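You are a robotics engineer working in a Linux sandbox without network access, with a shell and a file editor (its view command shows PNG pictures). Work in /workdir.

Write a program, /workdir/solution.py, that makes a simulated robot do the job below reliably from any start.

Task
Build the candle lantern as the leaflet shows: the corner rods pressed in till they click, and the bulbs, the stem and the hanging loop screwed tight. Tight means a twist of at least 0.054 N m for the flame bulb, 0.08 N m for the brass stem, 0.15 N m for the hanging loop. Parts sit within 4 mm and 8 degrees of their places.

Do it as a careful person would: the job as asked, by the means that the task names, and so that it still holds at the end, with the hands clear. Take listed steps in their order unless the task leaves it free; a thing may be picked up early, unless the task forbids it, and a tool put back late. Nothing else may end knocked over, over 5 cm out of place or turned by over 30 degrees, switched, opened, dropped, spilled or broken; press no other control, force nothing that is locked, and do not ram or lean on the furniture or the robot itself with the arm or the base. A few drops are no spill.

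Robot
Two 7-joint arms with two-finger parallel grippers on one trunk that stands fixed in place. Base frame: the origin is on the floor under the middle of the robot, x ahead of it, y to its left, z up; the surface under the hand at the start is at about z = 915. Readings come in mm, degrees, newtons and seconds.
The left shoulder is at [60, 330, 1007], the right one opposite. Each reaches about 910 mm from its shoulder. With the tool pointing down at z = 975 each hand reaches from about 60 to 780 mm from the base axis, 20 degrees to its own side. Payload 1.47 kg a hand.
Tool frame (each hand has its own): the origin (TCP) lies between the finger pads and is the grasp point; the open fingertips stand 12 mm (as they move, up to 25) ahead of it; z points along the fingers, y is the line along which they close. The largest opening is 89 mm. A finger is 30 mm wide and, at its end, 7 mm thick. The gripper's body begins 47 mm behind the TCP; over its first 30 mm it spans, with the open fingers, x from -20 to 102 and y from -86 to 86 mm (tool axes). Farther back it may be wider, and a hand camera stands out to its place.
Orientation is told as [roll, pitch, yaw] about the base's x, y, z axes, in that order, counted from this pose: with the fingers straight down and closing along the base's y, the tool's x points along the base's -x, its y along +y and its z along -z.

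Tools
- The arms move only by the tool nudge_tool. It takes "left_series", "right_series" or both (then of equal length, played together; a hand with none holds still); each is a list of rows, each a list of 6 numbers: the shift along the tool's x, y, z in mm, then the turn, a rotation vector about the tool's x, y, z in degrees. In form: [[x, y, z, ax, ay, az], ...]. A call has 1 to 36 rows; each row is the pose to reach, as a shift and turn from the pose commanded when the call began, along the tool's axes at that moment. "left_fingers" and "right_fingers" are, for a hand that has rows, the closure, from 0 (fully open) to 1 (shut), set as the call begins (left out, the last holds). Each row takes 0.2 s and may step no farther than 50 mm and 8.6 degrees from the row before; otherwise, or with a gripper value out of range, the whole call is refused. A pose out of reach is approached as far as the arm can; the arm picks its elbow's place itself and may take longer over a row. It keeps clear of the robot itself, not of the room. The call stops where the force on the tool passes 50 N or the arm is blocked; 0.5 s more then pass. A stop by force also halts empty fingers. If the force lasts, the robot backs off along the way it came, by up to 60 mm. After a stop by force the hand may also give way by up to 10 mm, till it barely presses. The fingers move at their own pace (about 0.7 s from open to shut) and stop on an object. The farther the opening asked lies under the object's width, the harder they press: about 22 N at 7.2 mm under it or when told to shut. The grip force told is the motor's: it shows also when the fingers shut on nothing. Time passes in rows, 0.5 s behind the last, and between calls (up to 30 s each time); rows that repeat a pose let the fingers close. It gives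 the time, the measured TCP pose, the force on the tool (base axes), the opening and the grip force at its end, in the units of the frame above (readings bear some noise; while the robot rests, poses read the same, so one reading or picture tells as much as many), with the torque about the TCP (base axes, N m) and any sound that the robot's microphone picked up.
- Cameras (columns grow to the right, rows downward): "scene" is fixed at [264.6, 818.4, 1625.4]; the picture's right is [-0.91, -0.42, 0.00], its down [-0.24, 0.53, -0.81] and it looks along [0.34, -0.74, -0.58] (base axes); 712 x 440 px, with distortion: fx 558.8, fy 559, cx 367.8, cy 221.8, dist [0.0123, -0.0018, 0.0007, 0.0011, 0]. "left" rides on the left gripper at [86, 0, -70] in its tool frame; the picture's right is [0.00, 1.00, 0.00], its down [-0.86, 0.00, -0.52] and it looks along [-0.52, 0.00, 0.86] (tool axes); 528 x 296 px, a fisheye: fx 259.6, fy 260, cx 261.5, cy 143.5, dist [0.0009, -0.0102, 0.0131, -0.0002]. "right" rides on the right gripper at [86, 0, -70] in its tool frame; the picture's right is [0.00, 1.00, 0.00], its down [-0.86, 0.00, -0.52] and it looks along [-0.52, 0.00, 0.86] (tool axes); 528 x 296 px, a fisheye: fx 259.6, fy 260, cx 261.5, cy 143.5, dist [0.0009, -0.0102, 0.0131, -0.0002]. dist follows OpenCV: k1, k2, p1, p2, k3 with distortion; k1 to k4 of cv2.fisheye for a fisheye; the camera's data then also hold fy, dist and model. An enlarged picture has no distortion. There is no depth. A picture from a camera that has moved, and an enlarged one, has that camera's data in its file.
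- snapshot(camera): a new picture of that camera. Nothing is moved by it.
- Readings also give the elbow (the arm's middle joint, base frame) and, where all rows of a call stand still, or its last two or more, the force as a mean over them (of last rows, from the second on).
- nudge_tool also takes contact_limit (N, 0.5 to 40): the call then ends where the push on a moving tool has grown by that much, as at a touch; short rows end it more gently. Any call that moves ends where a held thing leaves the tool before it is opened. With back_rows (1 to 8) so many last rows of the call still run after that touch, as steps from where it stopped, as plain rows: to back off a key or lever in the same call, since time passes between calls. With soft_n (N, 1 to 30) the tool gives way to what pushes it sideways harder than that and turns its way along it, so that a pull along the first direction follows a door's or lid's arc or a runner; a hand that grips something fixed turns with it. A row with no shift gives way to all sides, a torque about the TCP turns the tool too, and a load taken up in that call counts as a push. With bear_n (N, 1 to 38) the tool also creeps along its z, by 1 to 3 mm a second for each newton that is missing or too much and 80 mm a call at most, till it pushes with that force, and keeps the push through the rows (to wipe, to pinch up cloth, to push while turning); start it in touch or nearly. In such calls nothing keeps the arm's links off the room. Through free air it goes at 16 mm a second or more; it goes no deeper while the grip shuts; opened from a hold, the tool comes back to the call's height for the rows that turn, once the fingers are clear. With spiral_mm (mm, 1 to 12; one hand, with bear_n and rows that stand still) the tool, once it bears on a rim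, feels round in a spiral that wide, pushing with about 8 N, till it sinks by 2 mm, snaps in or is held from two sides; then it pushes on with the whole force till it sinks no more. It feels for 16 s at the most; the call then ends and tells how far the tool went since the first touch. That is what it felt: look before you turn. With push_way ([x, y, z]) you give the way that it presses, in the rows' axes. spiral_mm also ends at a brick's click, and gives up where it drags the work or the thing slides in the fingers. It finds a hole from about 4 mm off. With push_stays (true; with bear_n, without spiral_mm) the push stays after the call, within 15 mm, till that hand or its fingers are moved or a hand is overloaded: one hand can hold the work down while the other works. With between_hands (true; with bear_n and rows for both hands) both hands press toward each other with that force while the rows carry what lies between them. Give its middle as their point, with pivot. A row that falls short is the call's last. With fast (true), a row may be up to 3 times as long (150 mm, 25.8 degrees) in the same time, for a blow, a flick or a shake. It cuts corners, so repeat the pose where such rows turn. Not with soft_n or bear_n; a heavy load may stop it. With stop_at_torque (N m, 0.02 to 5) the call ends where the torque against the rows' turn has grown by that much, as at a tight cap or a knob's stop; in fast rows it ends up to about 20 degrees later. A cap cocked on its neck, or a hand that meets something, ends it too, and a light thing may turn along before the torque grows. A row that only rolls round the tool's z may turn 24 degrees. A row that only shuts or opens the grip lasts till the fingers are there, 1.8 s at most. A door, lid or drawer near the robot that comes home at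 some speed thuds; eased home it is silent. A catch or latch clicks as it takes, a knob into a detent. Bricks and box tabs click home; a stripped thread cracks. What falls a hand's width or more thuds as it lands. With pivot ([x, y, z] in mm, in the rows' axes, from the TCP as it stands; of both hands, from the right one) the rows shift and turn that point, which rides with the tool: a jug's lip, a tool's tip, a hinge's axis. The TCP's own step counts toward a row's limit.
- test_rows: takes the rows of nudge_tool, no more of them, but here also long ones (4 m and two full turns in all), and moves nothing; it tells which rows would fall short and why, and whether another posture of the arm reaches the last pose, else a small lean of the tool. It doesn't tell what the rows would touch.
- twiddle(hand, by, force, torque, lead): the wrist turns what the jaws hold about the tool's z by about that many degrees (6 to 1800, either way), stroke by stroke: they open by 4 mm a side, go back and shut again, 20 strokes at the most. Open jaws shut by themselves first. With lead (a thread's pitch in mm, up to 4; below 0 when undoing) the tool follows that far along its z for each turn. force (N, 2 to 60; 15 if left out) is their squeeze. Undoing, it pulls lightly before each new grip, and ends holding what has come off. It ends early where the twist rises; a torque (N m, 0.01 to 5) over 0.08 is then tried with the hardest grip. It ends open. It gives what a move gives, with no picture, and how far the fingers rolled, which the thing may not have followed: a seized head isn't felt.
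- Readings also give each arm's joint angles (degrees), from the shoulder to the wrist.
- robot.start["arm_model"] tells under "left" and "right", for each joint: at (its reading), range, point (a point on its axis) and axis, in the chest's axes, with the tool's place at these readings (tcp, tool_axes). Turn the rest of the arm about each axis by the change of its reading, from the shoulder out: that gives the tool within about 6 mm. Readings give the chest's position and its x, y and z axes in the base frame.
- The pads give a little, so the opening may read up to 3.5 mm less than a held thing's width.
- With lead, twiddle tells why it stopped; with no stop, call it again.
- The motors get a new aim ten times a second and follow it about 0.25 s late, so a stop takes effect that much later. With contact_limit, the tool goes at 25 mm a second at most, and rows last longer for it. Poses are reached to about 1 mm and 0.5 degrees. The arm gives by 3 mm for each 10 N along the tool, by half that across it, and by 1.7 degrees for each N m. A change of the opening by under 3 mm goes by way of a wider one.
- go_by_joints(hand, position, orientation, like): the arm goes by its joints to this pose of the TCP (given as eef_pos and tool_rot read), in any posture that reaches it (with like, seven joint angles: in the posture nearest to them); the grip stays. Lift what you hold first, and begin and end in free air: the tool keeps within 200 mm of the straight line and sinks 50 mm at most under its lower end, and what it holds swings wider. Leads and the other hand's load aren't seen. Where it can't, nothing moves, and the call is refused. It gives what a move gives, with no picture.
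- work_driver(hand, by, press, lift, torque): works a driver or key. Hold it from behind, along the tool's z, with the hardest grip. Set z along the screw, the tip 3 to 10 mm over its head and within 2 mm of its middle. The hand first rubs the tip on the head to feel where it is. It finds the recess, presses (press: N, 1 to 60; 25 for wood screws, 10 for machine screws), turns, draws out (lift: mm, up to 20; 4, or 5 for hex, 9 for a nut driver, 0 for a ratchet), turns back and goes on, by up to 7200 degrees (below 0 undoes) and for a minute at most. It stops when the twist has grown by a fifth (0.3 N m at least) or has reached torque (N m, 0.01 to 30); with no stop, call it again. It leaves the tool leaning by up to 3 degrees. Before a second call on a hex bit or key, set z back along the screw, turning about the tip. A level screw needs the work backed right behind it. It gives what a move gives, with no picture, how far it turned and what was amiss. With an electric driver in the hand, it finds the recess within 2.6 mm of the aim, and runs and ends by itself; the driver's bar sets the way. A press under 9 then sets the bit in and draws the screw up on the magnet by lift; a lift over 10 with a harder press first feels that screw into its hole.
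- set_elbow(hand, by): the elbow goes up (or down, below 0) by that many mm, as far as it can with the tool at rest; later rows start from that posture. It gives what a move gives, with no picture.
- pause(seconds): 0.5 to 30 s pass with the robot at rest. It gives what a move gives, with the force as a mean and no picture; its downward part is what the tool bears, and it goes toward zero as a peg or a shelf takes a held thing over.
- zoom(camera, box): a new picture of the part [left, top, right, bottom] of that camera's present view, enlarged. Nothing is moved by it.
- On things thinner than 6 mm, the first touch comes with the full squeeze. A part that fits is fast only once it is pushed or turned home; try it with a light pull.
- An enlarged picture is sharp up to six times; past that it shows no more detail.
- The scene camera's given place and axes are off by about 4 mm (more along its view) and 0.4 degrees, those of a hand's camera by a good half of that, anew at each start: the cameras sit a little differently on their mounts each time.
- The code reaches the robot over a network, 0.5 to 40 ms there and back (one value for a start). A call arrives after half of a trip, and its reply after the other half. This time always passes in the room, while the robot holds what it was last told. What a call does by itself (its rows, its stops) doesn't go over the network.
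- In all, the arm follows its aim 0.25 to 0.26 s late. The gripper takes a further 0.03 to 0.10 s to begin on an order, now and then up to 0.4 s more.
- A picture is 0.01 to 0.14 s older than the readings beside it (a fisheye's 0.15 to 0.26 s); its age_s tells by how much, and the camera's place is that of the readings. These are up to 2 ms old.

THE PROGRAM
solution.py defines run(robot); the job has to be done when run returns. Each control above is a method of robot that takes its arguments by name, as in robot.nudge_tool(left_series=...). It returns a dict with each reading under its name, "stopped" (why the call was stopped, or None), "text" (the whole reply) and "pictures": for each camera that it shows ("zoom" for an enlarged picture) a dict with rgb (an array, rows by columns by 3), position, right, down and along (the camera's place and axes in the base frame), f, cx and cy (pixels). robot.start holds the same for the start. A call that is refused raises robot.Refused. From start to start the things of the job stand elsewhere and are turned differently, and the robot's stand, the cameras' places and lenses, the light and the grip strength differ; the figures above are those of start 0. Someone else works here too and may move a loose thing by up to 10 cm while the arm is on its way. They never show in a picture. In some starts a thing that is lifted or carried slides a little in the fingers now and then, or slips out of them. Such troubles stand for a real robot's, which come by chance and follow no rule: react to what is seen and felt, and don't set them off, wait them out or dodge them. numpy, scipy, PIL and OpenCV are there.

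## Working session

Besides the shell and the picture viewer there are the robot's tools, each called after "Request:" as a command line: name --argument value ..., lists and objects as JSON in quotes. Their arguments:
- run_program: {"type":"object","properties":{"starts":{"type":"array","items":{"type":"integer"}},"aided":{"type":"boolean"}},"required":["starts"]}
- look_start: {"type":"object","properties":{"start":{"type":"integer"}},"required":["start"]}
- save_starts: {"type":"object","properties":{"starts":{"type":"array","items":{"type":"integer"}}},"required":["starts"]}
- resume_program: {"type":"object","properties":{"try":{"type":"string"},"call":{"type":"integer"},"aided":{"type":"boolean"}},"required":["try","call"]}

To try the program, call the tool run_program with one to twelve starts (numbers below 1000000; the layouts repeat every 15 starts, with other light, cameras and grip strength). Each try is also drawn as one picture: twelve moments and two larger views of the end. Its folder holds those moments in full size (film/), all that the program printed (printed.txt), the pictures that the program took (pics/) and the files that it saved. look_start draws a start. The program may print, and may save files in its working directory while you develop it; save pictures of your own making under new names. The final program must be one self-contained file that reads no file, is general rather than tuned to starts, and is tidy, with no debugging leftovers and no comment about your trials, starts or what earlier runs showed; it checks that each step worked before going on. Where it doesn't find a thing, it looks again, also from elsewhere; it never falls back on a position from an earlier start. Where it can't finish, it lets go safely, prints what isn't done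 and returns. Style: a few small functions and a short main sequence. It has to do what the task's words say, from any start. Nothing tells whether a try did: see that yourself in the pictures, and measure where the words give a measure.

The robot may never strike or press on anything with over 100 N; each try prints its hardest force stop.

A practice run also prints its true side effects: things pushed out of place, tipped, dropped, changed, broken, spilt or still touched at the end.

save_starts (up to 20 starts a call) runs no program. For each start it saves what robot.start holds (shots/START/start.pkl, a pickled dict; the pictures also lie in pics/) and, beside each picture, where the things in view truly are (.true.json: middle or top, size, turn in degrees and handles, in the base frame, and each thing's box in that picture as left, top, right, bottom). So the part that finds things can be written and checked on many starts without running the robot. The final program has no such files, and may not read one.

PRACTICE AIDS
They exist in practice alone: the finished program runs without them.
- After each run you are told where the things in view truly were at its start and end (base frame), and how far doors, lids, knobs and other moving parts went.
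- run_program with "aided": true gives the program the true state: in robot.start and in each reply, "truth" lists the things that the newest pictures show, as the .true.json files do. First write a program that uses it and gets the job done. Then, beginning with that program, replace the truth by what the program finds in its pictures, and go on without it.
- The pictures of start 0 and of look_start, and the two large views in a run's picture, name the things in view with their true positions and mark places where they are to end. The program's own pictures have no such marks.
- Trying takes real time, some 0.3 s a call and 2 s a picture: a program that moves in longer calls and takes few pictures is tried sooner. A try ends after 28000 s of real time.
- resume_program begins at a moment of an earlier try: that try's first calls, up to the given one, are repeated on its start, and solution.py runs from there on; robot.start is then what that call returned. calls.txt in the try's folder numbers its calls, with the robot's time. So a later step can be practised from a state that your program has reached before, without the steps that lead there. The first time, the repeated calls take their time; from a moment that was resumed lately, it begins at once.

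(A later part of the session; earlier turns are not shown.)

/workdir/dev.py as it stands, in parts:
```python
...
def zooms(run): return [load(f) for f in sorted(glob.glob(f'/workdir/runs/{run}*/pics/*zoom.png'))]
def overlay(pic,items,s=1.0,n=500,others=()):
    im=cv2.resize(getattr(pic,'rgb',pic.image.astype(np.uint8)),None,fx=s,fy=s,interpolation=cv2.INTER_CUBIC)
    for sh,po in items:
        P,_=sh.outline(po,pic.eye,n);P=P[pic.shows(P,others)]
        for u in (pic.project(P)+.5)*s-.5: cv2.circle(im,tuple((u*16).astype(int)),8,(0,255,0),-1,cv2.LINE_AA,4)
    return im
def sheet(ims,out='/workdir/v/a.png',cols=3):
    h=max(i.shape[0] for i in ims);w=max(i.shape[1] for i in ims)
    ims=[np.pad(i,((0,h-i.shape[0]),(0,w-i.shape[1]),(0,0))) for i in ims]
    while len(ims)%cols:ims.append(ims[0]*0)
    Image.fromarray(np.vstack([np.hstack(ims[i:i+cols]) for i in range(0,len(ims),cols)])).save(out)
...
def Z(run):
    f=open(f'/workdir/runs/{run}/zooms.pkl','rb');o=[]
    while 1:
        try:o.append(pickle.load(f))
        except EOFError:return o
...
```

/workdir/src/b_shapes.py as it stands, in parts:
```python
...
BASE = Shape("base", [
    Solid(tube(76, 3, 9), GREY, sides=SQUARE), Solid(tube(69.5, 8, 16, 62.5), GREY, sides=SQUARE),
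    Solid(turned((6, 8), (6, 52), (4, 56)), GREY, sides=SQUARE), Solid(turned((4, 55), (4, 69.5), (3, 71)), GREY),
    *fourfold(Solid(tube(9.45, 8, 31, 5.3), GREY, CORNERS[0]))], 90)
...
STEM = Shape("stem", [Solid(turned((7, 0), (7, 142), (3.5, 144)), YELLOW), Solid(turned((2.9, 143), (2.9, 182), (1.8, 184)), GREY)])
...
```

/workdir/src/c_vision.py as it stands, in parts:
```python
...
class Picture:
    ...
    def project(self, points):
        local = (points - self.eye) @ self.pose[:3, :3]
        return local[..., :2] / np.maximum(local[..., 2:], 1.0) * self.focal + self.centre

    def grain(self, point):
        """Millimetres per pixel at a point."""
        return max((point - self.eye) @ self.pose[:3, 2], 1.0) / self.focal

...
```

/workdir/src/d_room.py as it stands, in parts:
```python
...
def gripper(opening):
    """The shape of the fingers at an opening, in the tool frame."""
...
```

```bash
cd /workdir && python3 - <<'E'
from dev import *
ims=[]
for s in (0,4,3):
    run=f'019_start{s}';z=Z(run);P=zooms(run)
    k=[i for i,q in enumerate(z) if q[6] and q[6][0]=='stem'][1]
    p=P[k];q=z[k];p.pose=p.given@q[4];p.blockers=[(gripper(round(q[3])),q[2])]
    held=q[2]@q[6][1];T=z[k+1][7];base=[x for n,x in T if n=='base'][0];cr=[x for n,x in T if n=='cross'][0]
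    im=overlay(p,[(STEM,held),(BASE,base)],4,2500,[(STEM,held)]);u=(p.project(held[:3,3])*4).astype(int)
    ims.append(im[max(u[1]-300,0):u[1]+200,u[0]-250:u[0]+250]);print(p.grain(held[:3,3]))
sheet(ims)
E
```

```text
0.3426862553550361
0.35838489444685273
0.3777527936970058
```

View /workdir/v/a.png

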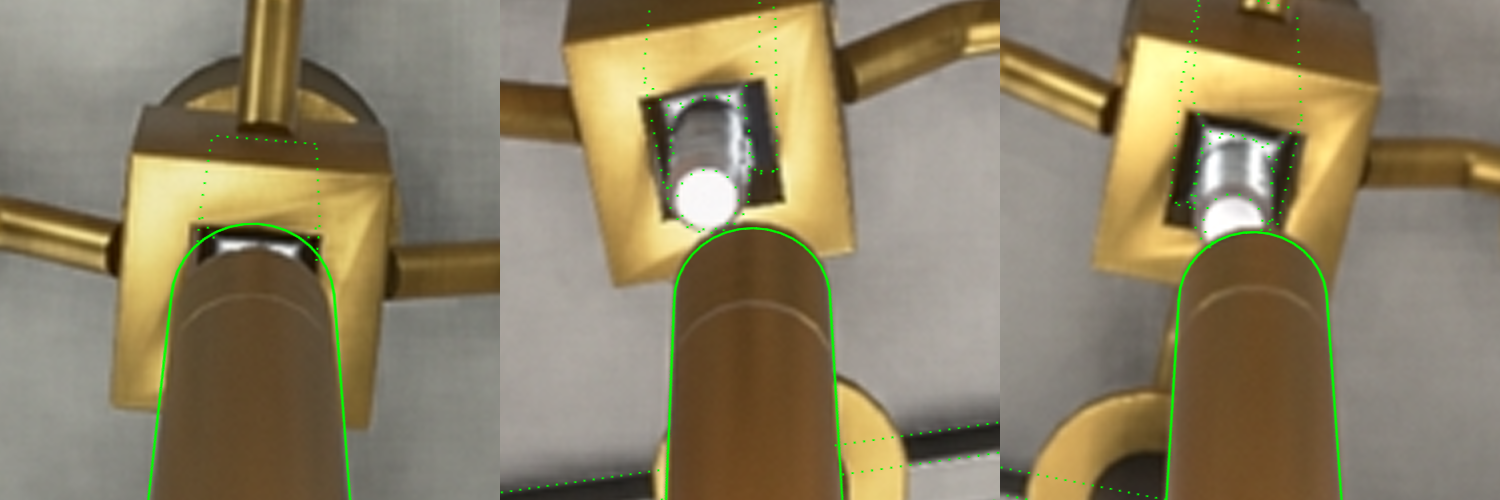

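```bash
cd /workdir && wc -l src/*.py *.py && cat src/a_head.py src/b_shapes.py
```

```text
    63 src/a_head.py
   158 src/b_shapes.py
   252 src/c_vision.py
   169 src/d_room.py
   113 src/e_hand.py
    73 src/f_find.py
   110 src/g_bench.py
   209 src/h_pick.py
    44 src/i_steps.py
     8 build.py
    30 dbg.py
    48 dev.py
    11 m2.py
     4 m3.py
    66 meas.py
    14 mont.py
  1266 solution.py
     7 sv.py
    11 t.py
    15 truth.py
    73 x1.py
    90 xb.py
    47 xl.py
  2881 total
"""Builds the candle lantern of the leaflet with two arms. Lengths are in mm, angles in degrees, poses 4 x 4 matrices."""
import functools
import itertools
from dataclasses import dataclass

import cv2
import numpy as np
from scipy import ndimage
from scipy.optimize import least_squares
from scipy.spatial.transform import Rotation

inv, norm = np.linalg.inv, np.linalg.norm
UP = np.array([0.0, 0.0, 1.0])
TABLE = 915.0


# ---------------------------------------------------------------- poses

def frame(origin=(0, 0, 0), turn=(0, 0, 0)):
    """The pose with this origin and this rotation vector."""
    pose = np.eye(4)
    pose[:3, :3] = Rotation.from_rotvec(turn, degrees=True).as_matrix()
    pose[:3, 3] = origin
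    return pose


def shift(x=0.0, y=0.0, z=0.0):
    return frame((x, y, z))


def spin(x=0.0, y=0.0, z=0.0):
    return frame(turn=(x, y, z))


def twist(pose):
    """The six numbers of a pose: its origin and its rotation vector."""
    return np.r_[pose[:3, 3], Rotation.from_matrix(pose[:3, :3]).as_rotvec(degrees=True)]


def carry(pose, points):
    return np.asarray(points, float) @ pose[:3, :3].T + pose[:3, 3]


def unit(vectors):
    return vectors / np.maximum(norm(vectors, axis=-1, keepdims=True), 1e-9)


def bearing(vector):
    return np.degrees(np.arctan2(vector[1], vector[0]))


def wrap(angle, period=360.0):
    return (angle + period / 2) % period - period / 2


def lean(pose):
    """The angle between a pose's z and the vertical."""
    return np.degrees(np.arccos(np.clip(pose[2, 2], -1, 1)))


def moved(pose, step, pivot):
    """The pose after a shift and a turn (six numbers, base axes) about a point."""
    return frame(pivot + step[:3], step[3:]) @ shift(*-pivot) @ pose


# ---------------------------------------------------------------- shapes

PALE, GREY, YELLOW, TAN = range(4)


class Solid:
    """A closed (radius, height) profile swept round z: as a circle, or as a rectangle with these half sides."""
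    GRAIN = 4

    def __init__(self, profile, colour, place=np.eye(4), sides=None):
        self.profile, self.colour, self.place, self.sides = np.array(profile, float), colour, place, sides
        angles = np.radians(np.arange(0, 360, 10))
        ring = np.array([(1, 1), (-1, 1), (-1, -1), (1, -1)]) * sides if sides else np.c_[np.cos(angles), np.sin(angles)]
        radius, height = self.profile.T
        corner = np.dstack([radius[:, None, None] * ring, np.repeat(height[:, None], len(ring), 1)])
        corner = carry(place, corner)
        above, beside = np.roll(corner, -1, 0), np.roll(corner, -1, 1)
        across = np.c_[np.roll(ring, -1, 0) - ring, np.zeros(len(ring))] @ place[:3, :3].T
        normal = unit(np.cross(across, above - corner))
        real = np.maximum(radius, np.roll(radius, -1)) > 0
        self.edges = np.concatenate([np.stack([corner, beside, normal, np.roll(normal, 1, 0)], 2)[radius > 0],
                                     np.stack([corner, above, normal, np.roll(normal, 1, 1)], 2)[real]]).reshape(-1, 4, 3)
        self.faces = np.stack([corner, beside, above, np.roll(above, -1, 1), normal], 2)[real].reshape(-1, 5, 3)
        self.floor = height.min()
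        section = np.zeros((int(np.ptp(height) * self.GRAIN) + 5, int(radius.max() * self.GRAIN) + 3), np.uint8)
        cv2.fillPoly(section, [np.rint((self.profile - (0, self.floor)) * self.GRAIN + (0, 2)).astype(np.int32)], 1)
        self.section = cv2.erode(section, np.ones((5, 5), np.uint8)) > 0

    def at(self, pose):
        return Solid(self.profile, self.colour, pose @ self.place, self.sides)

    def holds(self, points):
        x, y, z = np.moveaxis(carry(inv(self.place), points), -1, 0)
        radius = np.maximum(abs(x) / self.sides[0], abs(y) / self.sides[1]) if self.sides else np.sqrt(x * x + y * y)
        rows, columns = self.section.shape
        return self.section[np.clip((z - self.floor) * self.GRAIN + 2.5, 0, rows - 1).astype(int),
                            np.minimum(radius * self.GRAIN + 0.5, columns - 1).astype(int)]


class Shape:
    """A thing made of solids. It looks the same after a turn of `period` about its z (0: after any turn)."""

    def __init__(self, name, solids, period=0):
        self.name, self.solids, self.period = name, solids, period
        self.edges = np.concatenate([solid.edges for solid in solids])
        self.sharp = (self.edges[:, 2] * self.edges[:, 3]).sum(1) < 0.75
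        self.low, self.high = self.edges[:, 0].min(0), self.edges[:, 0].max(0)
        self.middle, self.radius = (self.low + self.high) / 2, norm(self.high - self.low) / 2
        faces = np.concatenate([solid.faces for solid in solids])
        area = norm(np.cross(faces[:, 3] - faces[:, 0], faces[:, 2] - faces[:, 1]), axis=1) / 2
        count = int(np.clip(area.sum() / 25, 150, 1500))
        pick = np.searchsorted(np.cumsum(area), (np.arange(count) + 0.5) * area.sum() / count)
        u, v = (np.arange(count)[:, None] * (0.7549, 0.5698) % 1).T[..., None]
        a, b, c, d, self.normals = faces[pick].transpose(1, 0, 2)
        self.skin = (a * (1 - u) + b * u) * (1 - v) + (c * (1 - u) + d * u) * v
        self.cloud = np.concatenate([self.skin, self.edges[::3, 0]])
        self.colours = np.concatenate([[solid.colour] * len(solid.faces) for solid in solids])[pick]

    def hides(self, points, eye):
        """Which points (own frame) this shape hides from the eye."""
        rays = unit(eye - points)
        with np.errstate(divide="ignore", invalid="ignore"):
            walls = np.array([(self.low - points) / rays, (self.high - points) / rays])
        near, far = np.maximum(np.nanmax(walls.min(0), 1), 0.8), np.nanmin(walls.max(0), 1)
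        hidden, meets = np.zeros(len(points), bool), far > near
        if meets.any():
            steps = np.linspace(0, 1, int(np.clip((far - near)[meets].max() / 1.5, 4, 48)))
            depth = near[meets, None] + (far - near)[meets, None] * steps
            samples = points[meets, None] + rays[meets, None] * depth[..., None]
            hidden[meets] = np.any([solid.holds(samples).any(1) for solid in self.solids], 0)
        return hidden

    def outline(self, pose, eye, count):
        """Points on the edges that the eye sees, with the edges' directions (base frame)."""
        eye = carry(inv(pose), eye)
        start, end, left, right = self.edges.transpose(1, 0, 2)
        sight = unit(eye - start)
        front = np.array([(left * sight).sum(1) > 0, (right * sight).sum(1) > 0])
        shown = (front[0] != front[1]) | (self.sharp & front.any(0))
        start, along = start[shown], (end - start)[shown]
        lengths = norm(np.cross(along, sight[shown]), axis=1) + 1e-6
        marks = (np.arange(count) + 0.5) * lengths.sum() / count
        pick = np.searchsorted(np.cumsum(lengths), marks)
        points = start[pick] + along[pick] * (1 - (np.cumsum(lengths)[pick] - marks) / lengths[pick])[:, None]
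        seen = ~self.hides(points, eye)
        return carry(pose, points[seen]), unit(along[pick][seen]) @ pose[:3, :3].T

    def face(self, eye, count):
        """Points on the surface that the eye sees, with their colour classes (own frame)."""
        pick = np.flatnonzero((self.normals * unit(eye - self.skin)).sum(1) > 0.4)
        pick = pick[::max(1, len(pick) // count)]
        pick = pick[~self.hides(self.skin[pick], eye)]
        return self.skin[pick], self.colours[pick]


def tube(outer, bottom, top, inner=0.0):
    return [(inner, bottom), (outer, bottom), (outer, top), (inner, top)]


def turned(*outline):
    return [(0, outline[0][1]), *outline, (0, outline[-1][1])]


def block(low, high, colour=GREY, place=np.eye(4)):
    middle, half = np.add(low, high) / 2, np.subtract(high, low) / 2
    size = half[:2].min()
    return Solid(tube(size, low[2], high[2]), colour, place @ shift(*middle[:2]), tuple(half[:2] / size))


def wire(start, end, radius, colour):
    along = np.subtract(end, start, dtype=float)
    turn = unit(np.cross(UP, along)) * np.degrees(np.arccos(unit(along)[2]))
    return Solid(tube(radius, 0, norm(along)), colour, frame(start, turn))


def fourfold(*solids):
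    return [solid.at(spin(z=90 * k)) for k in range(4) for solid in solids]


SQUARE = (1, 1)
CORNERS = [spin(z=90 * k) @ shift(66, 66) for k in range(4)]
SOCKETS = [spin(z=90 * k) @ shift(46) for k in range(4)]
ROD_HOLES = [shift(0, 100 - 50 * k, 7.5) for k in range(5)]
ARCH = [(9, 9, 50), (28, 28, 46), (46, 46, 36), (57, 57, 23), (59, 59, 12)]

BASE = Shape("base", [
    Solid(tube(76, 3, 9), GREY, sides=SQUARE), Solid(tube(69.5, 8, 16, 62.5), GREY, sides=SQUARE),
    Solid(turned((6, 8), (6, 52), (4, 56)), GREY, sides=SQUARE), Solid(turned((4, 55), (4, 69.5), (3, 71)), GREY),
    *fourfold(Solid(tube(9.45, 8, 31, 5.3), GREY, CORNERS[0]))], 90)
SPACER = Shape("spacer", [Solid(tube(14.95, 0, 22, 9.1), YELLOW)])
CROSS = Shape("cross", [
    Solid(tube(12.8, 0, 29, 6.4), YELLOW, sides=SQUARE),
    *fourfold(Solid(tube(14.6, 14, 16), YELLOW, SOCKETS[0]), Solid(tube(7.9, 15, 60, 5.7), GREY, SOCKETS[0]),
              wire((12, 0, 12), (34, 0, 6), 2.7, YELLOW))], 90)
SLEEVE = Shape("sleeve", [Solid(tube(10.95, 0, 44, 8.5), PALE)])
BULB = Shape("bulb", [
    Solid(turned((3.6, 0), (5.2, 2), (5.2, 10)), GREY),
    Solid(turned((5.5, 9), (10, 15.5), (11.8, 22), (11.9, 30), (9.7, 41), (5.5, 51), (1.2, 58)), PALE)])
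ROD = Shape("rod", [
    Solid(turned((1.2, 0), (4, 6), (4, 14)), YELLOW), Solid(tube(5.9, 13, 151), GREY),
    Solid(turned((3.9, 150), (3.9, 157), (1.1, 163)), YELLOW)])
STEM = Shape("stem", [Solid(turned((7, 0), (7, 142), (3.5, 144)), YELLOW), Solid(turned((2.9, 143), (2.9, 182), (1.8, 184)), GREY)])
TOP = Shape("top frame", [
    Solid(tube(69.5, 2, 11, 62.5), GREY, sides=SQUARE), Solid(tube(13.95, 41, 60, 3.65), GREY),
    *fourfold(Solid(tube(9.45, 0, 14, 4.45), GREY, CORNERS[0]), *[wire(a, b, 3, GREY) for a, b in zip(ARCH, ARCH[1:])])], 90)
ROSETTE = Shape("rosette", [Solid(tube(17.4, 0, 8, 3.6), YELLOW)])
LOOP = Shape("loop", [
    Solid(turned((11, 0), (11, 13), (5, 16)), GREY),
    Solid([(13.7 + 3 * np.cos(a), 3 * np.sin(a)) for a in np.radians(np.arange(0, 360, 30))], GREY, frame((0, 0, 31), (90, 0, 0)))], 180)
ROD_RACK = Shape("rod rack", [block((-32, -130, 0), (32, 130, 38), TAN)], 180)
FULL_RACK = Shape("full rod rack", [*ROD_RACK.solids, *[solid.at(hole) for part, hole in zip([ROD] * 4 + [STEM], ROD_HOLES)
                                                        for solid in part.solids]], 360)
BULB_RACK = Shape("bulb rack", [block((-27, -98, 0), (27, 98, 19), TAN), *[Solid(tube(6.3, 19, 19.5), GREY, shift(0, 75 - 50 * k)) for k in range(4)]], 180)
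LEAFLET = Shape("leaflet", [block((0, -210, 0), (4, 210, 300), PALE, shift(z=3) @ spin(y=28))], 360)

FENCE = Shape("far end of the table, with the kitchen things", [block((280, 0, 0), (900, 60, 230))])
```

```bash
cd /workdir && cat src/c_vision.py src/d_room.py
```

```text
# ---------------------------------------------------------------- seeing

def softstep(value, width):
    return np.clip(0.5 + value / width, 0, 1)


class Picture:
    """An enlarged picture. `blockers` are the (shape, pose) pairs that stand in its view."""

    def __init__(self, data, correction=np.eye(4), blockers=()):
        self.given = np.eye(4)
        self.given[:3, :3] = Rotation.from_matrix(np.array([data["right"], data["down"], data["along"]]).T).as_matrix()
        self.given[:3, 3] = data["position"]
        self.pose, self.blockers = self.given @ correction, list(blockers)
        self.focal, self.centre = data["f"], np.array([data["cx"], data["cy"]]) - 0.3
        self.image = cv2.GaussianBlur(np.asarray(data["rgb"], np.float32), (0, 0), 0.9)
        self.cache = {}

    @property
    def eye(self):
        return self.pose[:3, 3]

    def project(self, points):
        local = (points - self.eye) @ self.pose[:3, :3]
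        return local[..., :2] / np.maximum(local[..., 2:], 1.0) * self.focal + self.centre

    def grain(self, point):
        """Millimetres per pixel at a point."""
        return max((point - self.eye) @ self.pose[:3, 2], 1.0) / self.focal

    def frames(self, pixels, margin=3):
        return ((pixels > margin) & (pixels < np.array(self.image.shape[1::-1]) - 1 - margin)).all(-1)

    def shows(self, points, others=()):
        shown = self.frames(self.project(points))
        for shape, pose in [*self.blockers, *others]:
            if shown.any():
                shown[shown] = ~shape.hides(carry(inv(pose), points[shown]), carry(inv(pose), self.eye))
        return shown

    def normals(self, points, directions):
        along = unit(self.project(points + 0.1 * directions) - self.project(points))
        return np.c_[-along[:, 1], along[:, 0]]

    def edge_maps(self, scale):
        """For eight directions, how clearly an edge runs near each pixel of the picture shrunk by `scale`."""
        if scale not in self.cache:
            small = cv2.resize(self.image, None, fx=1 / scale, fy=1 / scale, interpolation=cv2.INTER_AREA)
            dx, dy = cv2.Scharr(small, -1, 1, 0) / 32, cv2.Scharr(small, -1, 0, 1) / 32
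            slope = np.array([norm(dx * np.cos(a) + dy * np.sin(a), axis=2) for a in np.radians(np.arange(8) * 22.5)])
            slope = np.maximum(slope - np.roll(slope, 4, 0) - 1.5, 0)
            self.cache[scale] = (slope / (slope + 5)).astype(np.float32)
        return self.cache[scale]

    def colour_maps(self):
        """How pale, grey, yellow and tan each pixel is beside the table's pinkish wood."""
        if "colours" not in self.cache:
            red, green, blue = np.log(cv2.GaussianBlur(self.image, (0, 0), 1) + 10).transpose(2, 0, 1)
            pink, gold = red - green, green - blue
            wood = (gold < 0.3) & (green > np.percentile(green, 35))
            wood &= pink >= np.percentile(pink[wood], 40)
            gold -= np.median(gold[wood])
            yellow, tan = softstep(gold - 0.2, 0.1), softstep(gold - 0.08, 0.08)
            tint, light = np.median(pink[wood]), green - np.median(green[wood])
            plain = softstep(tint - min(0.055, 0.4 * tint) - pink, 0.04)
            self.cache["colours"] = np.array([plain * softstep(light + 0.45, 0.2) * (1 - yellow),
                                              np.maximum(plain * softstep(0.1 - light, 0.1), softstep(-0.35 - light, 0.2)) * (1 - yellow), yellow, tan])
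        return self.cache["colours"]

    def nearest_edges(self, pixels, normals, span):
        """The distance along each normal to the clearest edge within `span` pixels, and its strength."""
        steps = np.arange(-span - 2, span + 3.0)
        grid = (pixels[:, None] + normals[:, None] * steps[:, None]).astype(np.float32)
        side = np.c_[normals[:, 1], -normals[:, 0]][:, None].astype(np.float32)
        strip = sum(cv2.remap(self.image, grid + k * side, None, cv2.INTER_CUBIC, borderMode=cv2.BORDER_REPLICATE) for k in (-1.5, 0, 1.5)) / 3
        slope = norm(strip[:, 2:] - strip[:, :-2], axis=2) / 2
        before, here, after = slope[:, :-2], slope[:, 1:-1], slope[:, 2:]
        peaks = np.where((here >= before) & (here > after), here, 0)
        best = np.arange(len(pixels)), np.argmax(peaks / (peaks + 10) * np.exp(-(steps[2:-2] / (span + 1)) ** 2), 1)
        bend = np.minimum(before[best] - 2 * here[best] + after[best], -1e-6)
        return steps[2:-2][best[1]] + np.clip((before[best] - after[best]) / (2 * bend), -0.5, 0.5), peaks[best]


def sample(maps, layers, picture, points, offsets, scale=1):
    """The mean of the maps under the points for each offset of the points, and the share of them in the picture."""
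    turn = picture.pose[:3, :3].astype(np.float32)
    x, y, z = np.moveaxis((points - picture.eye).astype(np.float32) @ turn + (offsets.astype(np.float32) @ turn)[:, None], -1, 0)
    zoom = picture.focal / scale / np.maximum(z, 1)
    column, row = ((c * zoom + (middle + 0.5) / scale).astype(int) for c, middle in zip((x, y), picture.centre.astype(np.float32)))
    inside = (column > 0) & (row > 0) & (column < maps.shape[2]) & (row < maps.shape[1])
    values = maps[layers, row * inside, column * inside] * inside
    return values.sum(1) / np.maximum(inside.sum(1), 1), inside.mean(1)


@functools.cache
def sketch(shape, direction):
    """A shape's edge points with their directions and its face points with their colours, as seen from afar."""
    eye = shape.middle + 450 * unit(np.array(direction))
    return shape.outline(np.eye(4), eye, 70 + int(shape.radius)), shape.face(eye, 14 + int(shape.radius / 4))


def edge_score(picture, points, directions, offsets, step):
    """How clearly the picture shows these edges at each offset (NaN where they are out of view)."""
    if len(points) < 9:
        return np.full(len(offsets), np.nan)
    scale = int(np.clip(0.7 * step / picture.grain(points.mean(0)), 1, 8))
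    layers = np.rint(bearing(picture.normals(points, directions).T) / 22.5).astype(int) % 8
    value, share = sample(picture.edge_maps(scale), layers, picture, points, offsets, scale)
    return np.where(share > 0.5, value, np.nan)


def likeness(shape, pose, picture, offsets, step):
    """How well colours and edges show the shape at the pose plus each offset (NaN where it is out of view)."""
    scores = np.full(len(offsets), np.nan)
    live = picture.frames(picture.project(carry(pose, shape.middle) + offsets), -40)
    (points, directions), (face, colours) = sketch(shape, tuple(np.rint(8 * unit(carry(inv(pose), picture.eye) - shape.middle))))
    if live.any() and len(face):
        weight, share = sample(picture.colour_maps(), colours, picture, carry(pose, face), offsets[live])
        scores[live] = np.where(share > 0.6, 0, np.nan)
        likely = (share > 0.6) & (weight > 0.25)
        live[live] = likely
        if live.any():
            edges = edge_score(picture, carry(pose, points), directions @ pose[:3, :3].T, offsets[live], step)
            scores[live] = edges * np.minimum(0.4 + weight[likely], 1)
    return scores


def scan(shape, stances, pictures, area, step=2.5, others=()):
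    """Places on the table where the pictures together show the shape in one of the stances: (score, pose), best first."""
    xs, ys = (np.arange(low, high, step) for low, high in area)
    grid = np.stack([*np.meshgrid(xs, ys, indexing="ij"), np.zeros((len(xs), len(ys)))], -1)
    size = int(130 / step)
    best, which = np.zeros(grid.shape[:2]), np.zeros(grid.shape[:2], int)
    sparse, middle = max(1, int(8 / step)), carry(stances[0], shape.middle)[2]
    probes = grid[::sparse, ::sparse] + (0, 0, TABLE + middle)
    open_to = [np.kron(picture.shows(probes.reshape(-1, 3), others).reshape(probes.shape[:2]), np.ones((sparse, sparse), bool))[:len(xs), :len(ys)]
               for picture in pictures]
    for number, stance in enumerate(stances):
        total, views = np.zeros_like(best), np.zeros_like(best)
        for picture, seen in zip(pictures, open_to):
            scores = np.full_like(best, np.nan)
            for i, j in itertools.product(range(0, len(xs), size), range(0, len(ys), size)):
                cell = grid[i:i + size, j:j + size]
                if not seen[i:i + size, j:j + size].any():
                    continue
                centre = cell.mean((0, 1))
                scores[i:i + size, j:j + size] = likeness(shape, shift(*centre[:2], TABLE) @ stance, picture,
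                                                          (cell - centre).reshape(-1, 3), step).reshape(cell.shape[:2])
            seen = seen & np.isfinite(scores)
            scores = np.nan_to_num(scores)
            total += seen * (0.15 * scores + 0.85 * ndimage.maximum_filter(scores, 2 * int(5 / step) + 1))
            views += seen
        total /= views + 0.2
        which[total > best] = number
        best = np.maximum(best, total)
    peaks = np.argwhere((best == ndimage.maximum_filter(best, int(20 / step) | 1)) & (best > 0.15))
    found = [(best[i, j], shift(xs[i], ys[j], TABLE) @ stances[which[i, j]]) for i, j in peaks]
    return sorted(found, key=lambda item: -item[0])


def snap(shape, poses, picture, axes, reach, step, others=()):
    """Of the poses, shifted along the axes within `reach`, the one that the picture shows best."""
    marks = np.arange(-reach, reach + 0.01, step)
    offsets = np.array(list(itertools.product(marks, repeat=len(axes)))) @ np.asarray(axes, float)
    scores = np.zeros((len(poses), len(offsets)))
    for number, pose in enumerate(poses):
        points, directions = shape.outline(pose, picture.eye, 70 + int(shape.radius))
        shown = picture.shows(points, others)
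        scores[number] = np.nan_to_num(edge_score(picture, points[shown], directions[shown], offsets, step))
    number, best = np.unravel_index(np.argmax(scores - 1e-4 * norm(offsets, axis=1)), scores.shape)
    return shift(*offsets[best]) @ poses[number]


def match(shape, pose, picture, span, others=()):
    """The shape's visible edge points, their normals in the picture, and the misses and strengths of the edges found there."""
    points, directions = shape.outline(pose, picture.eye, 250 + int(5 * shape.radius))
    shown = picture.shows(points, others)
    points, normals = points[shown], picture.normals(points[shown], directions[shown])
    if not len(points):
        return points, normals, np.zeros(0), np.zeros(0)
    pixels = int(np.clip(np.ceil(span / picture.grain(points.mean(0))), 2, 16))
    return points, normals, *picture.nearest_edges(picture.project(points), normals, pixels)


def fit(shape, pose, pictures, freedom, axes=np.eye(3), pivot=None, others=(), spans=(2.5, 1.6, 1.0, 0.7, 0.5)):
    """Lays the shape's edges onto the pictures' edges. `freedom` is how far the pose may be off along and about the axes.
    Gives the pose and the share of the shape's edges that the pictures confirm."""
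    pivot = carry(pose, shape.middle) if pivot is None else pivot
    basis = np.kron(np.eye(2), axes) * freedom
    first, state, share = pose, np.zeros(6), 0.0
    for span in spans:
        rows, misses, weights, grains = [], [], [], []
        for picture in pictures:
            points, normals, miss, strength = match(shape, pose, picture, span, others)
            slope = np.stack([((picture.project(points + 0.1 * e) - picture.project(points)) * normals).sum(1) * 10 for e in np.eye(3)], 1)
            rows.append(np.c_[slope, np.radians(np.cross(points - pivot, slope))] @ basis)
            misses.append(miss)
            weights.append(softstep(strength - 3, 3))
            grains.append(np.full(len(miss), picture.grain(pivot)))
        rows, misses, weights, grains = map(np.concatenate, (rows, misses, weights, grains))
        if len(rows) < 20:
            return first, 0.0
        change, scatter = np.zeros(6), np.maximum(0.3 * span / grains, 0.5)
        for _ in range(6):
            trust = 0.1 * weights / (scatter ** 2 + (misses - rows @ change) ** 2)
            change = np.linalg.solve(rows.T * trust @ rows + np.eye(6), rows.T * trust @ misses - state)
        state += change
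        pose = moved(first, basis @ state, pivot)
        share = np.mean(weights * (abs(misses - rows @ change) < np.maximum(0.35 / grains, 1.0)))
    return pose, share


ON_TABLE, FREE = (10, 10, 0, 0, 0, 10), (10, 10, 10, 3, 3, 10)


def turns(shape, pose, within, step):
    """The pose turned about the vertical through its middle, as far as that shows on the shape."""
    period = shape.period if lean(pose) < 30 else 360
    within = min(within, period / 2)
    return [moved(pose, np.array([0, 0, 0, 0, 0, angle]), carry(pose, shape.middle))
            for angle in (np.arange(-within, within + 0.01, step) if period else [0])]


def pin_down(shape, pose, picture, reach=10.0, others=()):
    """The exact pose of a thing that is about at this pose and at this height."""
    pose = snap(shape, turns(shape, pose, 8 + 200 / shape.radius, 150 / shape.radius), picture, np.eye(3)[:2], reach, 1.0, others)
    return fit(shape, pose, [picture], ON_TABLE, others=others)


def solve_mount(shape, pose, pictures):
    """The error of a camera's mount and a thing's pose, from pictures of it from several sides; also how well the worst picture agrees."""
    sightings = []
    for picture in pictures:
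        own, share = fit(shape, pin_down(shape, pose, picture, 14.0)[0], [picture], FREE)
        points, normals, miss, strength = match(shape, own, picture, 0.5)
        clear = strength > 4
        sightings.append((picture, carry(inv(own), points[clear]), normals[clear], (picture.project(points) + normals * miss[:, None])[clear]))

    def misses(state):
        placed, result = moved(pose, state[6:], pose[:3, 3]), [state / (2, 2, 2, 0.4, 0.4, 0.4, 10, 10, 1, 0.1, 0.1, 10)]
        for picture, points, normals, pixels in sightings:
            picture.pose = picture.given @ frame(state[:3], state[3:6])
            result.append(((picture.project(carry(placed, points)) - pixels) * normals).sum(1))
        return result

    state = np.zeros(12)
    for loss, scale in (("soft_l1", 1.0), ("cauchy", 0.7)):
        state = least_squares(lambda state: np.concatenate(misses(state)), state, loss=loss, f_scale=scale).x
    agreement = min(np.sum(abs(miss) < 1.5) / (len(miss) + 20) for miss in misses(state)[1:])
    return frame(state[:3], state[3:6]), moved(pose, state[6:], pose[:3, 3]), agreement


# ---------------------------------------------------------------- room for the hands

class Thing:
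    """A shape at a pose. One with a host moves with it."""

    def __init__(self, shape, pose, host=None):
        self.shape, self.host = shape, host
        self.pose = pose

    @property
    def pose(self):
        return self.host.pose @ self.seat if self.host else self.seat

    @pose.setter
    def pose(self, pose):
        self.seat = inv(self.host.pose) @ pose if self.host else pose

    def __iter__(self):
        return iter((self.shape, self.pose))

    @property
    def middle(self):
        return carry(self.pose, self.shape.middle)

    @property
    def root(self):
        return self.host.root if self.host else self


class Relief:
    """The heights of the things on the table, widened by each of the gaps."""
    CELL, CORNER, SIZE = 2.0, np.array([100.0, -700.0]), (480, 700)
    GAPS = (2, 4, 6, 9, 12, 16, 22, 30)

    def __init__(self, things):
        heights = np.zeros(self.SIZE, np.float32)
        for shape, pose in things:
            points = carry(pose, shape.cloud)
            np.maximum.at(heights, self.cells(points), points[:, 2])
        self.layers = [cv2.dilate(heights, cv2.getStructuringElement(cv2.MORPH_ELLIPSE, (gap + 1 | 1,) * 2)) + gap for gap in self.GAPS]

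    def cells(self, points):
        return tuple(np.clip(((points[:, :2] - self.CORNER) / self.CELL).astype(int), 0, np.subtract(self.SIZE, 1)).T)

    def top(self, point):
        return self.layers[0][self.cells(point[None])][0] - self.GAPS[0]

    def gap(self, points):
        """How far the points keep from all things."""
        cells, clear = self.cells(points), -1
        for gap, layer in zip(self.GAPS, self.layers):
            if (points[:, 2] < layer[cells]).any() or points[:, 2].min() < TABLE + 1:
                break
            clear = gap
        return clear

    def rise(self, points):
        """How far the points have to go up to keep the widest gap."""
        return max((self.layers[-1][self.cells(points)] - points[:, 2]).max(), TABLE + self.GAPS[-1] - points[:, 2].min(), 0)


def fingertip(opening):
    """How far the fingertips stand ahead of the TCP."""
    return np.interp(opening, (0, 13, 31, 53, 89), (24, 25, 24.5, 22, 12))


@functools.cache
def gripper(opening):
    """The shape of the fingers at an opening, in the tool frame."""
    tip, pad = fingertip(opening), opening / 2
    elbow = [np.interp(opening, (0, 13, 31, 53, 89), values) for values in ((51, 58, 66, 74, 86), (-42, -43, -47, -55, -70))]
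    finger = [block((-15.5, pad, tip - 41), (15.5, pad + 7, tip)), block((-8, pad, tip - 41), (8, pad + 13.5, tip - 10)),
              block((-14, pad, tip - 55), (14, pad + 16, tip - 36)), block((-14, elbow[0] - 25, elbow[1] - 25), (14, elbow[0], elbow[1] + 5)),
              *[wire((x, pad + 8, tip - 45), (x, elbow[0] - 8, elbow[1] - 3), 8, GREY) for x in (-7, 7)]]
    return Shape("fingers", [solid.at(spin(z=turn)) for turn in (0, 180) for solid in finger])


HAND_BODY = Shape("hand", [
    block((-25, -52, -80), (25, 52, -47)), block((-38, -52, -160), (38, 52, -75)), block((-58, -18, -122), (-30, 18, -80)),
    block((70, -17, -104), (114, 17, -60)), block((30, -17, -135), (80, 17, -85)), Solid(tube(46, -290, -160), GREY)])
BALL = unit(np.array(list(itertools.product((-1, -0.4, 0.4, 1), (-1, -0.4, 0.4, 1), (-1, -0.4, 0.3)))))


def aimed(point, heading, tilt=0.0):
    """The tool pose at a point, with the camera toward the heading and the fingers tilted that way."""
    return frame(point, (0, 0, heading)) @ spin(x=180) @ spin(y=tilt)


class Arm:
    """Where an arm can go and what room it takes."""
    UPPER, FORE, WRIST, CRANK = 297.6, 351.2, 246.8, 76.0

    def __init__(self, shoulder):
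        self.shoulder = np.array(shoulder, float)

    def wrist(self, pose):
        behind = pose[:3, 3] - self.WRIST * pose[:3, 2]
        home = self.shoulder - behind
        return behind + self.CRANK * unit(home - (home @ pose[:3, 2]) * pose[:3, 2])

    def slack(self, pose):
        """How much farther the arm could stretch."""
        return self.UPPER + self.FORE - norm(self.wrist(pose) - self.shoulder)

    def bearings(self, pose):
        """The tool's lean as a rotation vector, and the camera's heading: its azimuth plus the last joint's turn."""
        swing = Rotation.align_vectors(pose[:3, 2], -UP)[0]
        azimuth = bearing(pose[:3, 3] - self.WRIST * pose[:3, 2] - self.shoulder)
        return swing.as_rotvec(degrees=True), azimuth, wrap(bearing(swing.inv().apply(pose[:3, 0])) - azimuth)

    def links(self, pose):
        """Points on the wrist and the forearm."""
        wrist = self.wrist(pose)
        span, along = min(norm(wrist - self.shoulder), self.UPPER + self.FORE), unit(wrist - self.shoulder)
        part = (span ** 2 + self.UPPER ** 2 - self.FORE ** 2) / (2 * span)
        elbow = self.shoulder + part * along + np.sqrt(max(self.UPPER ** 2 - part ** 2, 0)) * unit(UP - along[2] * along)
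        centres = np.linspace(wrist, elbow, 9)
        return (centres[:, None] + 48 * BALL).reshape(-1, 3)

    def bulk(self, pose, opening):
        """Points on the fingers, the hand and the arm."""
        return np.concatenate([carry(pose, gripper(round(opening)).skin[::2]), carry(pose, HAND_BODY.skin), self.links(pose)])

    def leaned(self, pose, slack=12.0, pivot=None):
        """The pose, with the fingers leaned outward (about the TCP or a pivot) as far as the arm needs to reach it."""
        pivot = pose[:3, 3] if pivot is None else pivot
        axis = unit(np.cross(pivot - self.shoulder, UP))
        for angle in range(0, 70, 2):
            result = moved(pose, np.r_[0, 0, 0, angle * axis], pivot)
            if self.slack(result) >= slack:
                break
        return result

    def between(self, start, end):
        """Poses along the straight way between two, turning the way that the last joint allows."""
        leans, azimuths, windings = zip(self.bearings(start), self.bearings(end))
        headings = np.add(azimuths, windings)
        turn = abs(headings[1] - headings[0]) + norm(leans[1] - leans[0])
        count = int(max(norm(end[:3, 3] - start[:3, 3]) / 20, turn / 4)) + 2
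        return [frame(point, swing) @ aimed((0, 0, 0), heading) for point, swing, heading
                in zip(np.linspace(start[:3, 3], end[:3, 3], count), np.linspace(*leans, count), np.linspace(*headings, count))]

    def route(self, start, end, relief, bulk):
        """A way from one pose to another: up, across clear of all things, and down. `bulk` gives the points that move."""
        poses = self.between(start, end)
        heights = np.array([pose[2, 3] for pose in poses])
        for number, pose in enumerate(poses):
            while (rise := relief.rise(bulk(self.leaned(shift(z=heights[number] - pose[2, 3]) @ pose)))) > 1 and heights[number] < TABLE + 520:
                heights[number] += min(rise + 1, 25)
        heights = ndimage.maximum_filter1d(heights, 3)
        heights = np.minimum(np.maximum.accumulate(heights), np.maximum.accumulate(heights[::-1])[::-1])
        way = [shift(z=height - pose[2, 3]) @ pose for height, pose in zip(heights, poses)]
        up, down = (np.linspace(a, b, int(abs(a[2, 3] - b[2, 3]) / 20) + 2)[1:-1] for a, b in ((start, way[0]), (way[-1], end)))
        return [self.leaned(pose, min(12.0, self.slack(start), self.slack(end))) for pose in (*up, *way, *down)] + [end]


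def paced(start, poses, stride=45.0, turn=8.0):
    """Evenly spaced poses along a way, near enough to each other for the rows of a call."""
    poses = [start, *poses]
    steps = [twist(inv(a) @ b) for a, b in zip(poses, poses[1:])]
    marks = np.cumsum([0] + [max(norm(step[:3]) / stride, norm(step[3:]) / turn) + 1e-9 for step in steps])
    result = []
    for mark in np.linspace(0, marks[-1], int(marks[-1]) + 2)[1:]:
        number = min(np.searchsorted(marks, mark) - 1, len(steps) - 1)
        part = steps[number] * (mark - marks[number]) / (marks[number + 1] - marks[number])
        result.append(poses[number] @ frame(part[:3], part[3:]))
    return result
```

```bash
cd /workdir && cat src/e_hand.py src/f_find.py
```

```text
# ---------------------------------------------------------------- hands

class Trouble(Exception):
    """A step did not work. `missing` is a thing that has to be looked for."""

    def __init__(self, text, missing=None):
        super().__init__(text)
        self.missing = missing


CAMERA = frame((86, 0, -70)) @ spin(y=-31.2) @ spin(z=90)
LENS_SIZE = np.array([528, 296])


class Hand(Arm):
    """An arm with its gripper and its camera. `load` is the thing it holds, with its pose in the tool frame."""

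    def __init__(self, bench, side):
        super().__init__(np.add(bench.reading["arm_model"][side]["point"][0], bench.reading["chest position"]))
        self.bench, self.side, self.mount, self.load = bench, side, np.eye(4), None
        given = bench.reading["pictures"][side]
        self.aim, self.table = self.pose, TABLE
        self.lens, self.lens_centre = given["f"], np.array([given["cx"], given["cy"]])

    def read(self, name):
        return np.array(self.bench.reading[f"{self.side}_{name}"], float)

    @property
    def pose(self):
        pose = frame(self.read("eef_pos"))
        pose[:3, :3] = Rotation.from_euler("xyz", self.read("tool_rot"), degrees=True).as_matrix() * (-1, 1, -1)
        return pose

    @property
    def opening(self):
        return float(self.read("opening"))

    def follow(self, poses, opening=None, **options):
        """Plays the poses as rows; tells why the hand stopped, if it did."""
        if opening is not None:
            options[f"{self.side}_fingers"] = float(np.interp(opening, (0, 12.7, 31.2, 52.7, 89), (1, 0.85, 0.65, 0.4, 0)))
        for part in np.array_split(np.array(poses), (len(poses) + 35) // 36):
            rows = [twist(inv(self.aim) @ pose).tolist() for pose in part]
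            reply = self.bench.call("nudge_tool", **{f"{self.side}_series": rows}, **options)
            miss, yielding = twist(inv(part[-1]) @ self.pose), "bear_n" in options
            stop = reply["stopped"] or ("it fell short" if norm(miss) > 8 and not yielding else None)
            self.aim = self.pose if stop or yielding else part[-1] @ frame(0.4 * miss[:3], 0.2 * miss[3:])
            if stop:
                break
        return stop

    def slide(self, goal, stride=45.0, **options):
        return self.follow(paced(self.aim, [goal], stride), **options)

    def settle(self, goal, tries=3):
        for _ in range(tries):
            if norm((self.pose - goal)[:3, 3] * (1, 1, 0.4)) < 0.8 and norm(twist(inv(goal) @ self.pose)[3:]) < 0.6:
                break
            self.slide(goal, 20)

    def grip(self, opening):
        self.follow([self.aim] * 2, opening)

    def travel(self, goal, opening=None):
        """Goes to a pose over all that stands on the table."""
        def bulk(pose):
            held = [carry(pose @ self.load.pose, self.load.shape.cloud)] if self.load else []
            return np.concatenate([self.bulk(pose, max(self.opening, opening or 0)), *held])

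        way = self.route(self.aim, goal, Relief(self.bench.things), bulk)
        stop = self.follow(paced(self.aim, way) + [goal], opening)
        self.raise_elbow()
        if stop:
            raise Trouble(f"the {self.side} hand was stopped on its way: {stop}")

    def raise_elbow(self):
        """Undoes the sideways drift of the elbow."""
        if abs(self.read("joint angles")[2]) > 14:
            log("  elbow", self.side, self.read("joint angles"), self.read("elbow"), self.pose)  #DBG
            self.bench.call("set_elbow", hand=self.side, by=200)
            log("     ->", self.side, self.read("joint angles"), self.read("elbow"), self.pose)  #DBG
            self.aim = self.pose

    def park(self):
        side = np.sign(self.shoulder[1])
        goal = aimed(self.shoulder + (230, 150 * side, 250), 30 * side)
        if norm(goal[:3, 3] - self.pose[:3, 3]) > 20:
            self.travel(goal)

    def look(self, point, radius):
        """An enlarged picture of a ball round a point."""
        x, y, z = carry(inv(self.pose @ CAMERA), point)
        middle = self.lens_centre + self.lens * np.arctan2(np.hypot(x, y), z) * unit(np.array([x, y]))
        middle, half = np.clip(middle, 25, LENS_SIZE - 25), self.lens * np.arctan(radius / norm([x, y, z]))
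        box = np.clip([middle - half, middle + half], 0, LENS_SIZE).astype(int)
        data = self.bench.call("zoom", camera=self.side, box=box.ravel().tolist())["pictures"]["zoom"]
        picture = Picture(data, self.mount, [(gripper(round(self.opening)), self.pose)])
        picture.hand = self
        return picture

    def view(self, point, radius, winding, tilt, distance, opening=None, aside=0.0):
        """Brings the camera to a distance from a point, or as near as there is room, and takes a picture."""
        point, relief = np.array(point, float), Relief(self.bench.things)
        heading = bearing(point - self.shoulder) + winding
        for distance in range(distance, distance + 300, 20):
            camera = carry(aimed((0, 0, 0), heading, tilt) @ CAMERA, (aside, 0, distance))
            goal = self.leaned(aimed(point - camera, heading, tilt), pivot=point)
            if not relief.rise(self.bulk(goal, opening or self.opening)):
                break
        self.travel(goal, opening)
        return self.look(point, radius)


# ---------------------------------------------------------------- finding things

AREA = np.array([(270.0, 860.0), (-450.0, 600.0)])


def resting(shape, tilt):
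    """The shape tipped by an angle, at rest on the plane z = 0 with its middle over the origin."""
    pose = spin(y=tilt) @ shift(z=-shape.middle[2])
    return shift(z=-carry(pose, shape.cloud)[:, 2].min()) @ pose if tilt else np.eye(4)


def stances(shape, tilt, step, within=180):
    """The shape at rest in a tilt, turned about the vertical in steps that move its rim by about two of `step`."""
    period = min(360 if tilt else shape.period, 2 * within)
    count = max(1, int(period * np.radians(shape.radius) / (2.2 * step)))
    return [spin(z=period * (k / count - 0.5)) @ resting(shape, tilt) for k in range(count)]


def confirm(shape, pose, pictures, others, freedom=ON_TABLE):
    """The pose that the pictures agree on, and how well they show the shape there."""
    probes = carry(pose, shape.skin[::8])
    views = [picture for picture in pictures if picture.shows(probes, others).mean() > 0.5]
    if not views:
        return pose, 0.0
    pose = fit(shape, pose, views, freedom, others=others, spans=(6, 4, 2.5, 1.5))[0]
    shares = sorted(fit(shape, pose, [view], (2, 2, 0, 0, 0, 2), others=others, spans=(3, 2, 1.2))[1] for view in views)
    return pose, 0.5 * shares[-1] + 0.5 * sum(shares) / (len(shares) + 0.2)


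def find_large(shape, pictures, others, area=AREA, step=6.0, within=180):
    """The one thing of a large shape."""
    found = scan(shape, stances(shape, 0, step, within), pictures, area, step, others)
    found = [(score, *confirm(shape, pose, pictures, others)) for score, pose in found[:3] if score > 0.7 * found[0][0]]
    score, pose, share = max(found, key=lambda item: item[0] + item[2], default=(0, None, 0))
    log("large", shape.name, round(score, 2), round(share, 2), pose)  #DBG
    return Thing(shape, pose) if score + share > 0.6 else None


LYING = {SLEEVE: 90, BULB: 96, SPACER: 90, LOOP: 97, ROD: 90, STEM: 90}


def sightings(shape, tilt, pictures, others, area, count):
    """The best places for a shape at rest in one tilt, clear of the other things: (merit, thing)."""
    relief, result = Relief(others), []
    found = scan(shape, stances(shape, tilt, 2.5), pictures, area, 2.5, others)
    for score, pose in [item for item in found if relief.top(carry(item[1], shape.middle)) < TABLE + 12][:count]:
        pose, share = confirm(shape, pose, pictures, others, (10, 10, 4 * (tilt > 0), 0, 0, 10))
        result.append((score + share, Thing(shape, pose)))
    return result


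def choose(seen, wanted):
    """The best of the sightings: no two in one place, and of each shape at most as many as `wanted` lists."""
    chosen, wanted = [], list(wanted)
    for merit, thing in sorted(seen, key=lambda item: -item[0]):
        apart = all(norm(thing.middle - other.middle) > 20 for _, other in chosen)
        if thing.shape in wanted and apart:
            wanted.remove(thing.shape)
            chosen.append((merit, thing))
    return chosen


def find_small(wanted, pictures, others, area=AREA, least=0.85):
    """Loose parts on the table, standing or lying."""
    seen = [item for shape in set(wanted) for item in sightings(shape, 0, pictures, others, area, wanted.count(shape) + 4)]
    sure = [thing for merit, thing in choose(seen, wanted) if merit > 1.2]
    for shape in set(wanted) & set(LYING):
        if missing := wanted.count(shape) - sum(thing.shape is shape for thing in sure):
            seen += sightings(shape, LYING[shape], pictures, others, area, missing + 5)
    log("small", [(thing.shape.name, round(merit, 2), *thing.middle[:2].round(), round(lean(thing.pose))) for merit, thing in choose(seen, wanted)])  #DBG
    return [thing for merit, thing in choose(seen, wanted) if merit > least]
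```

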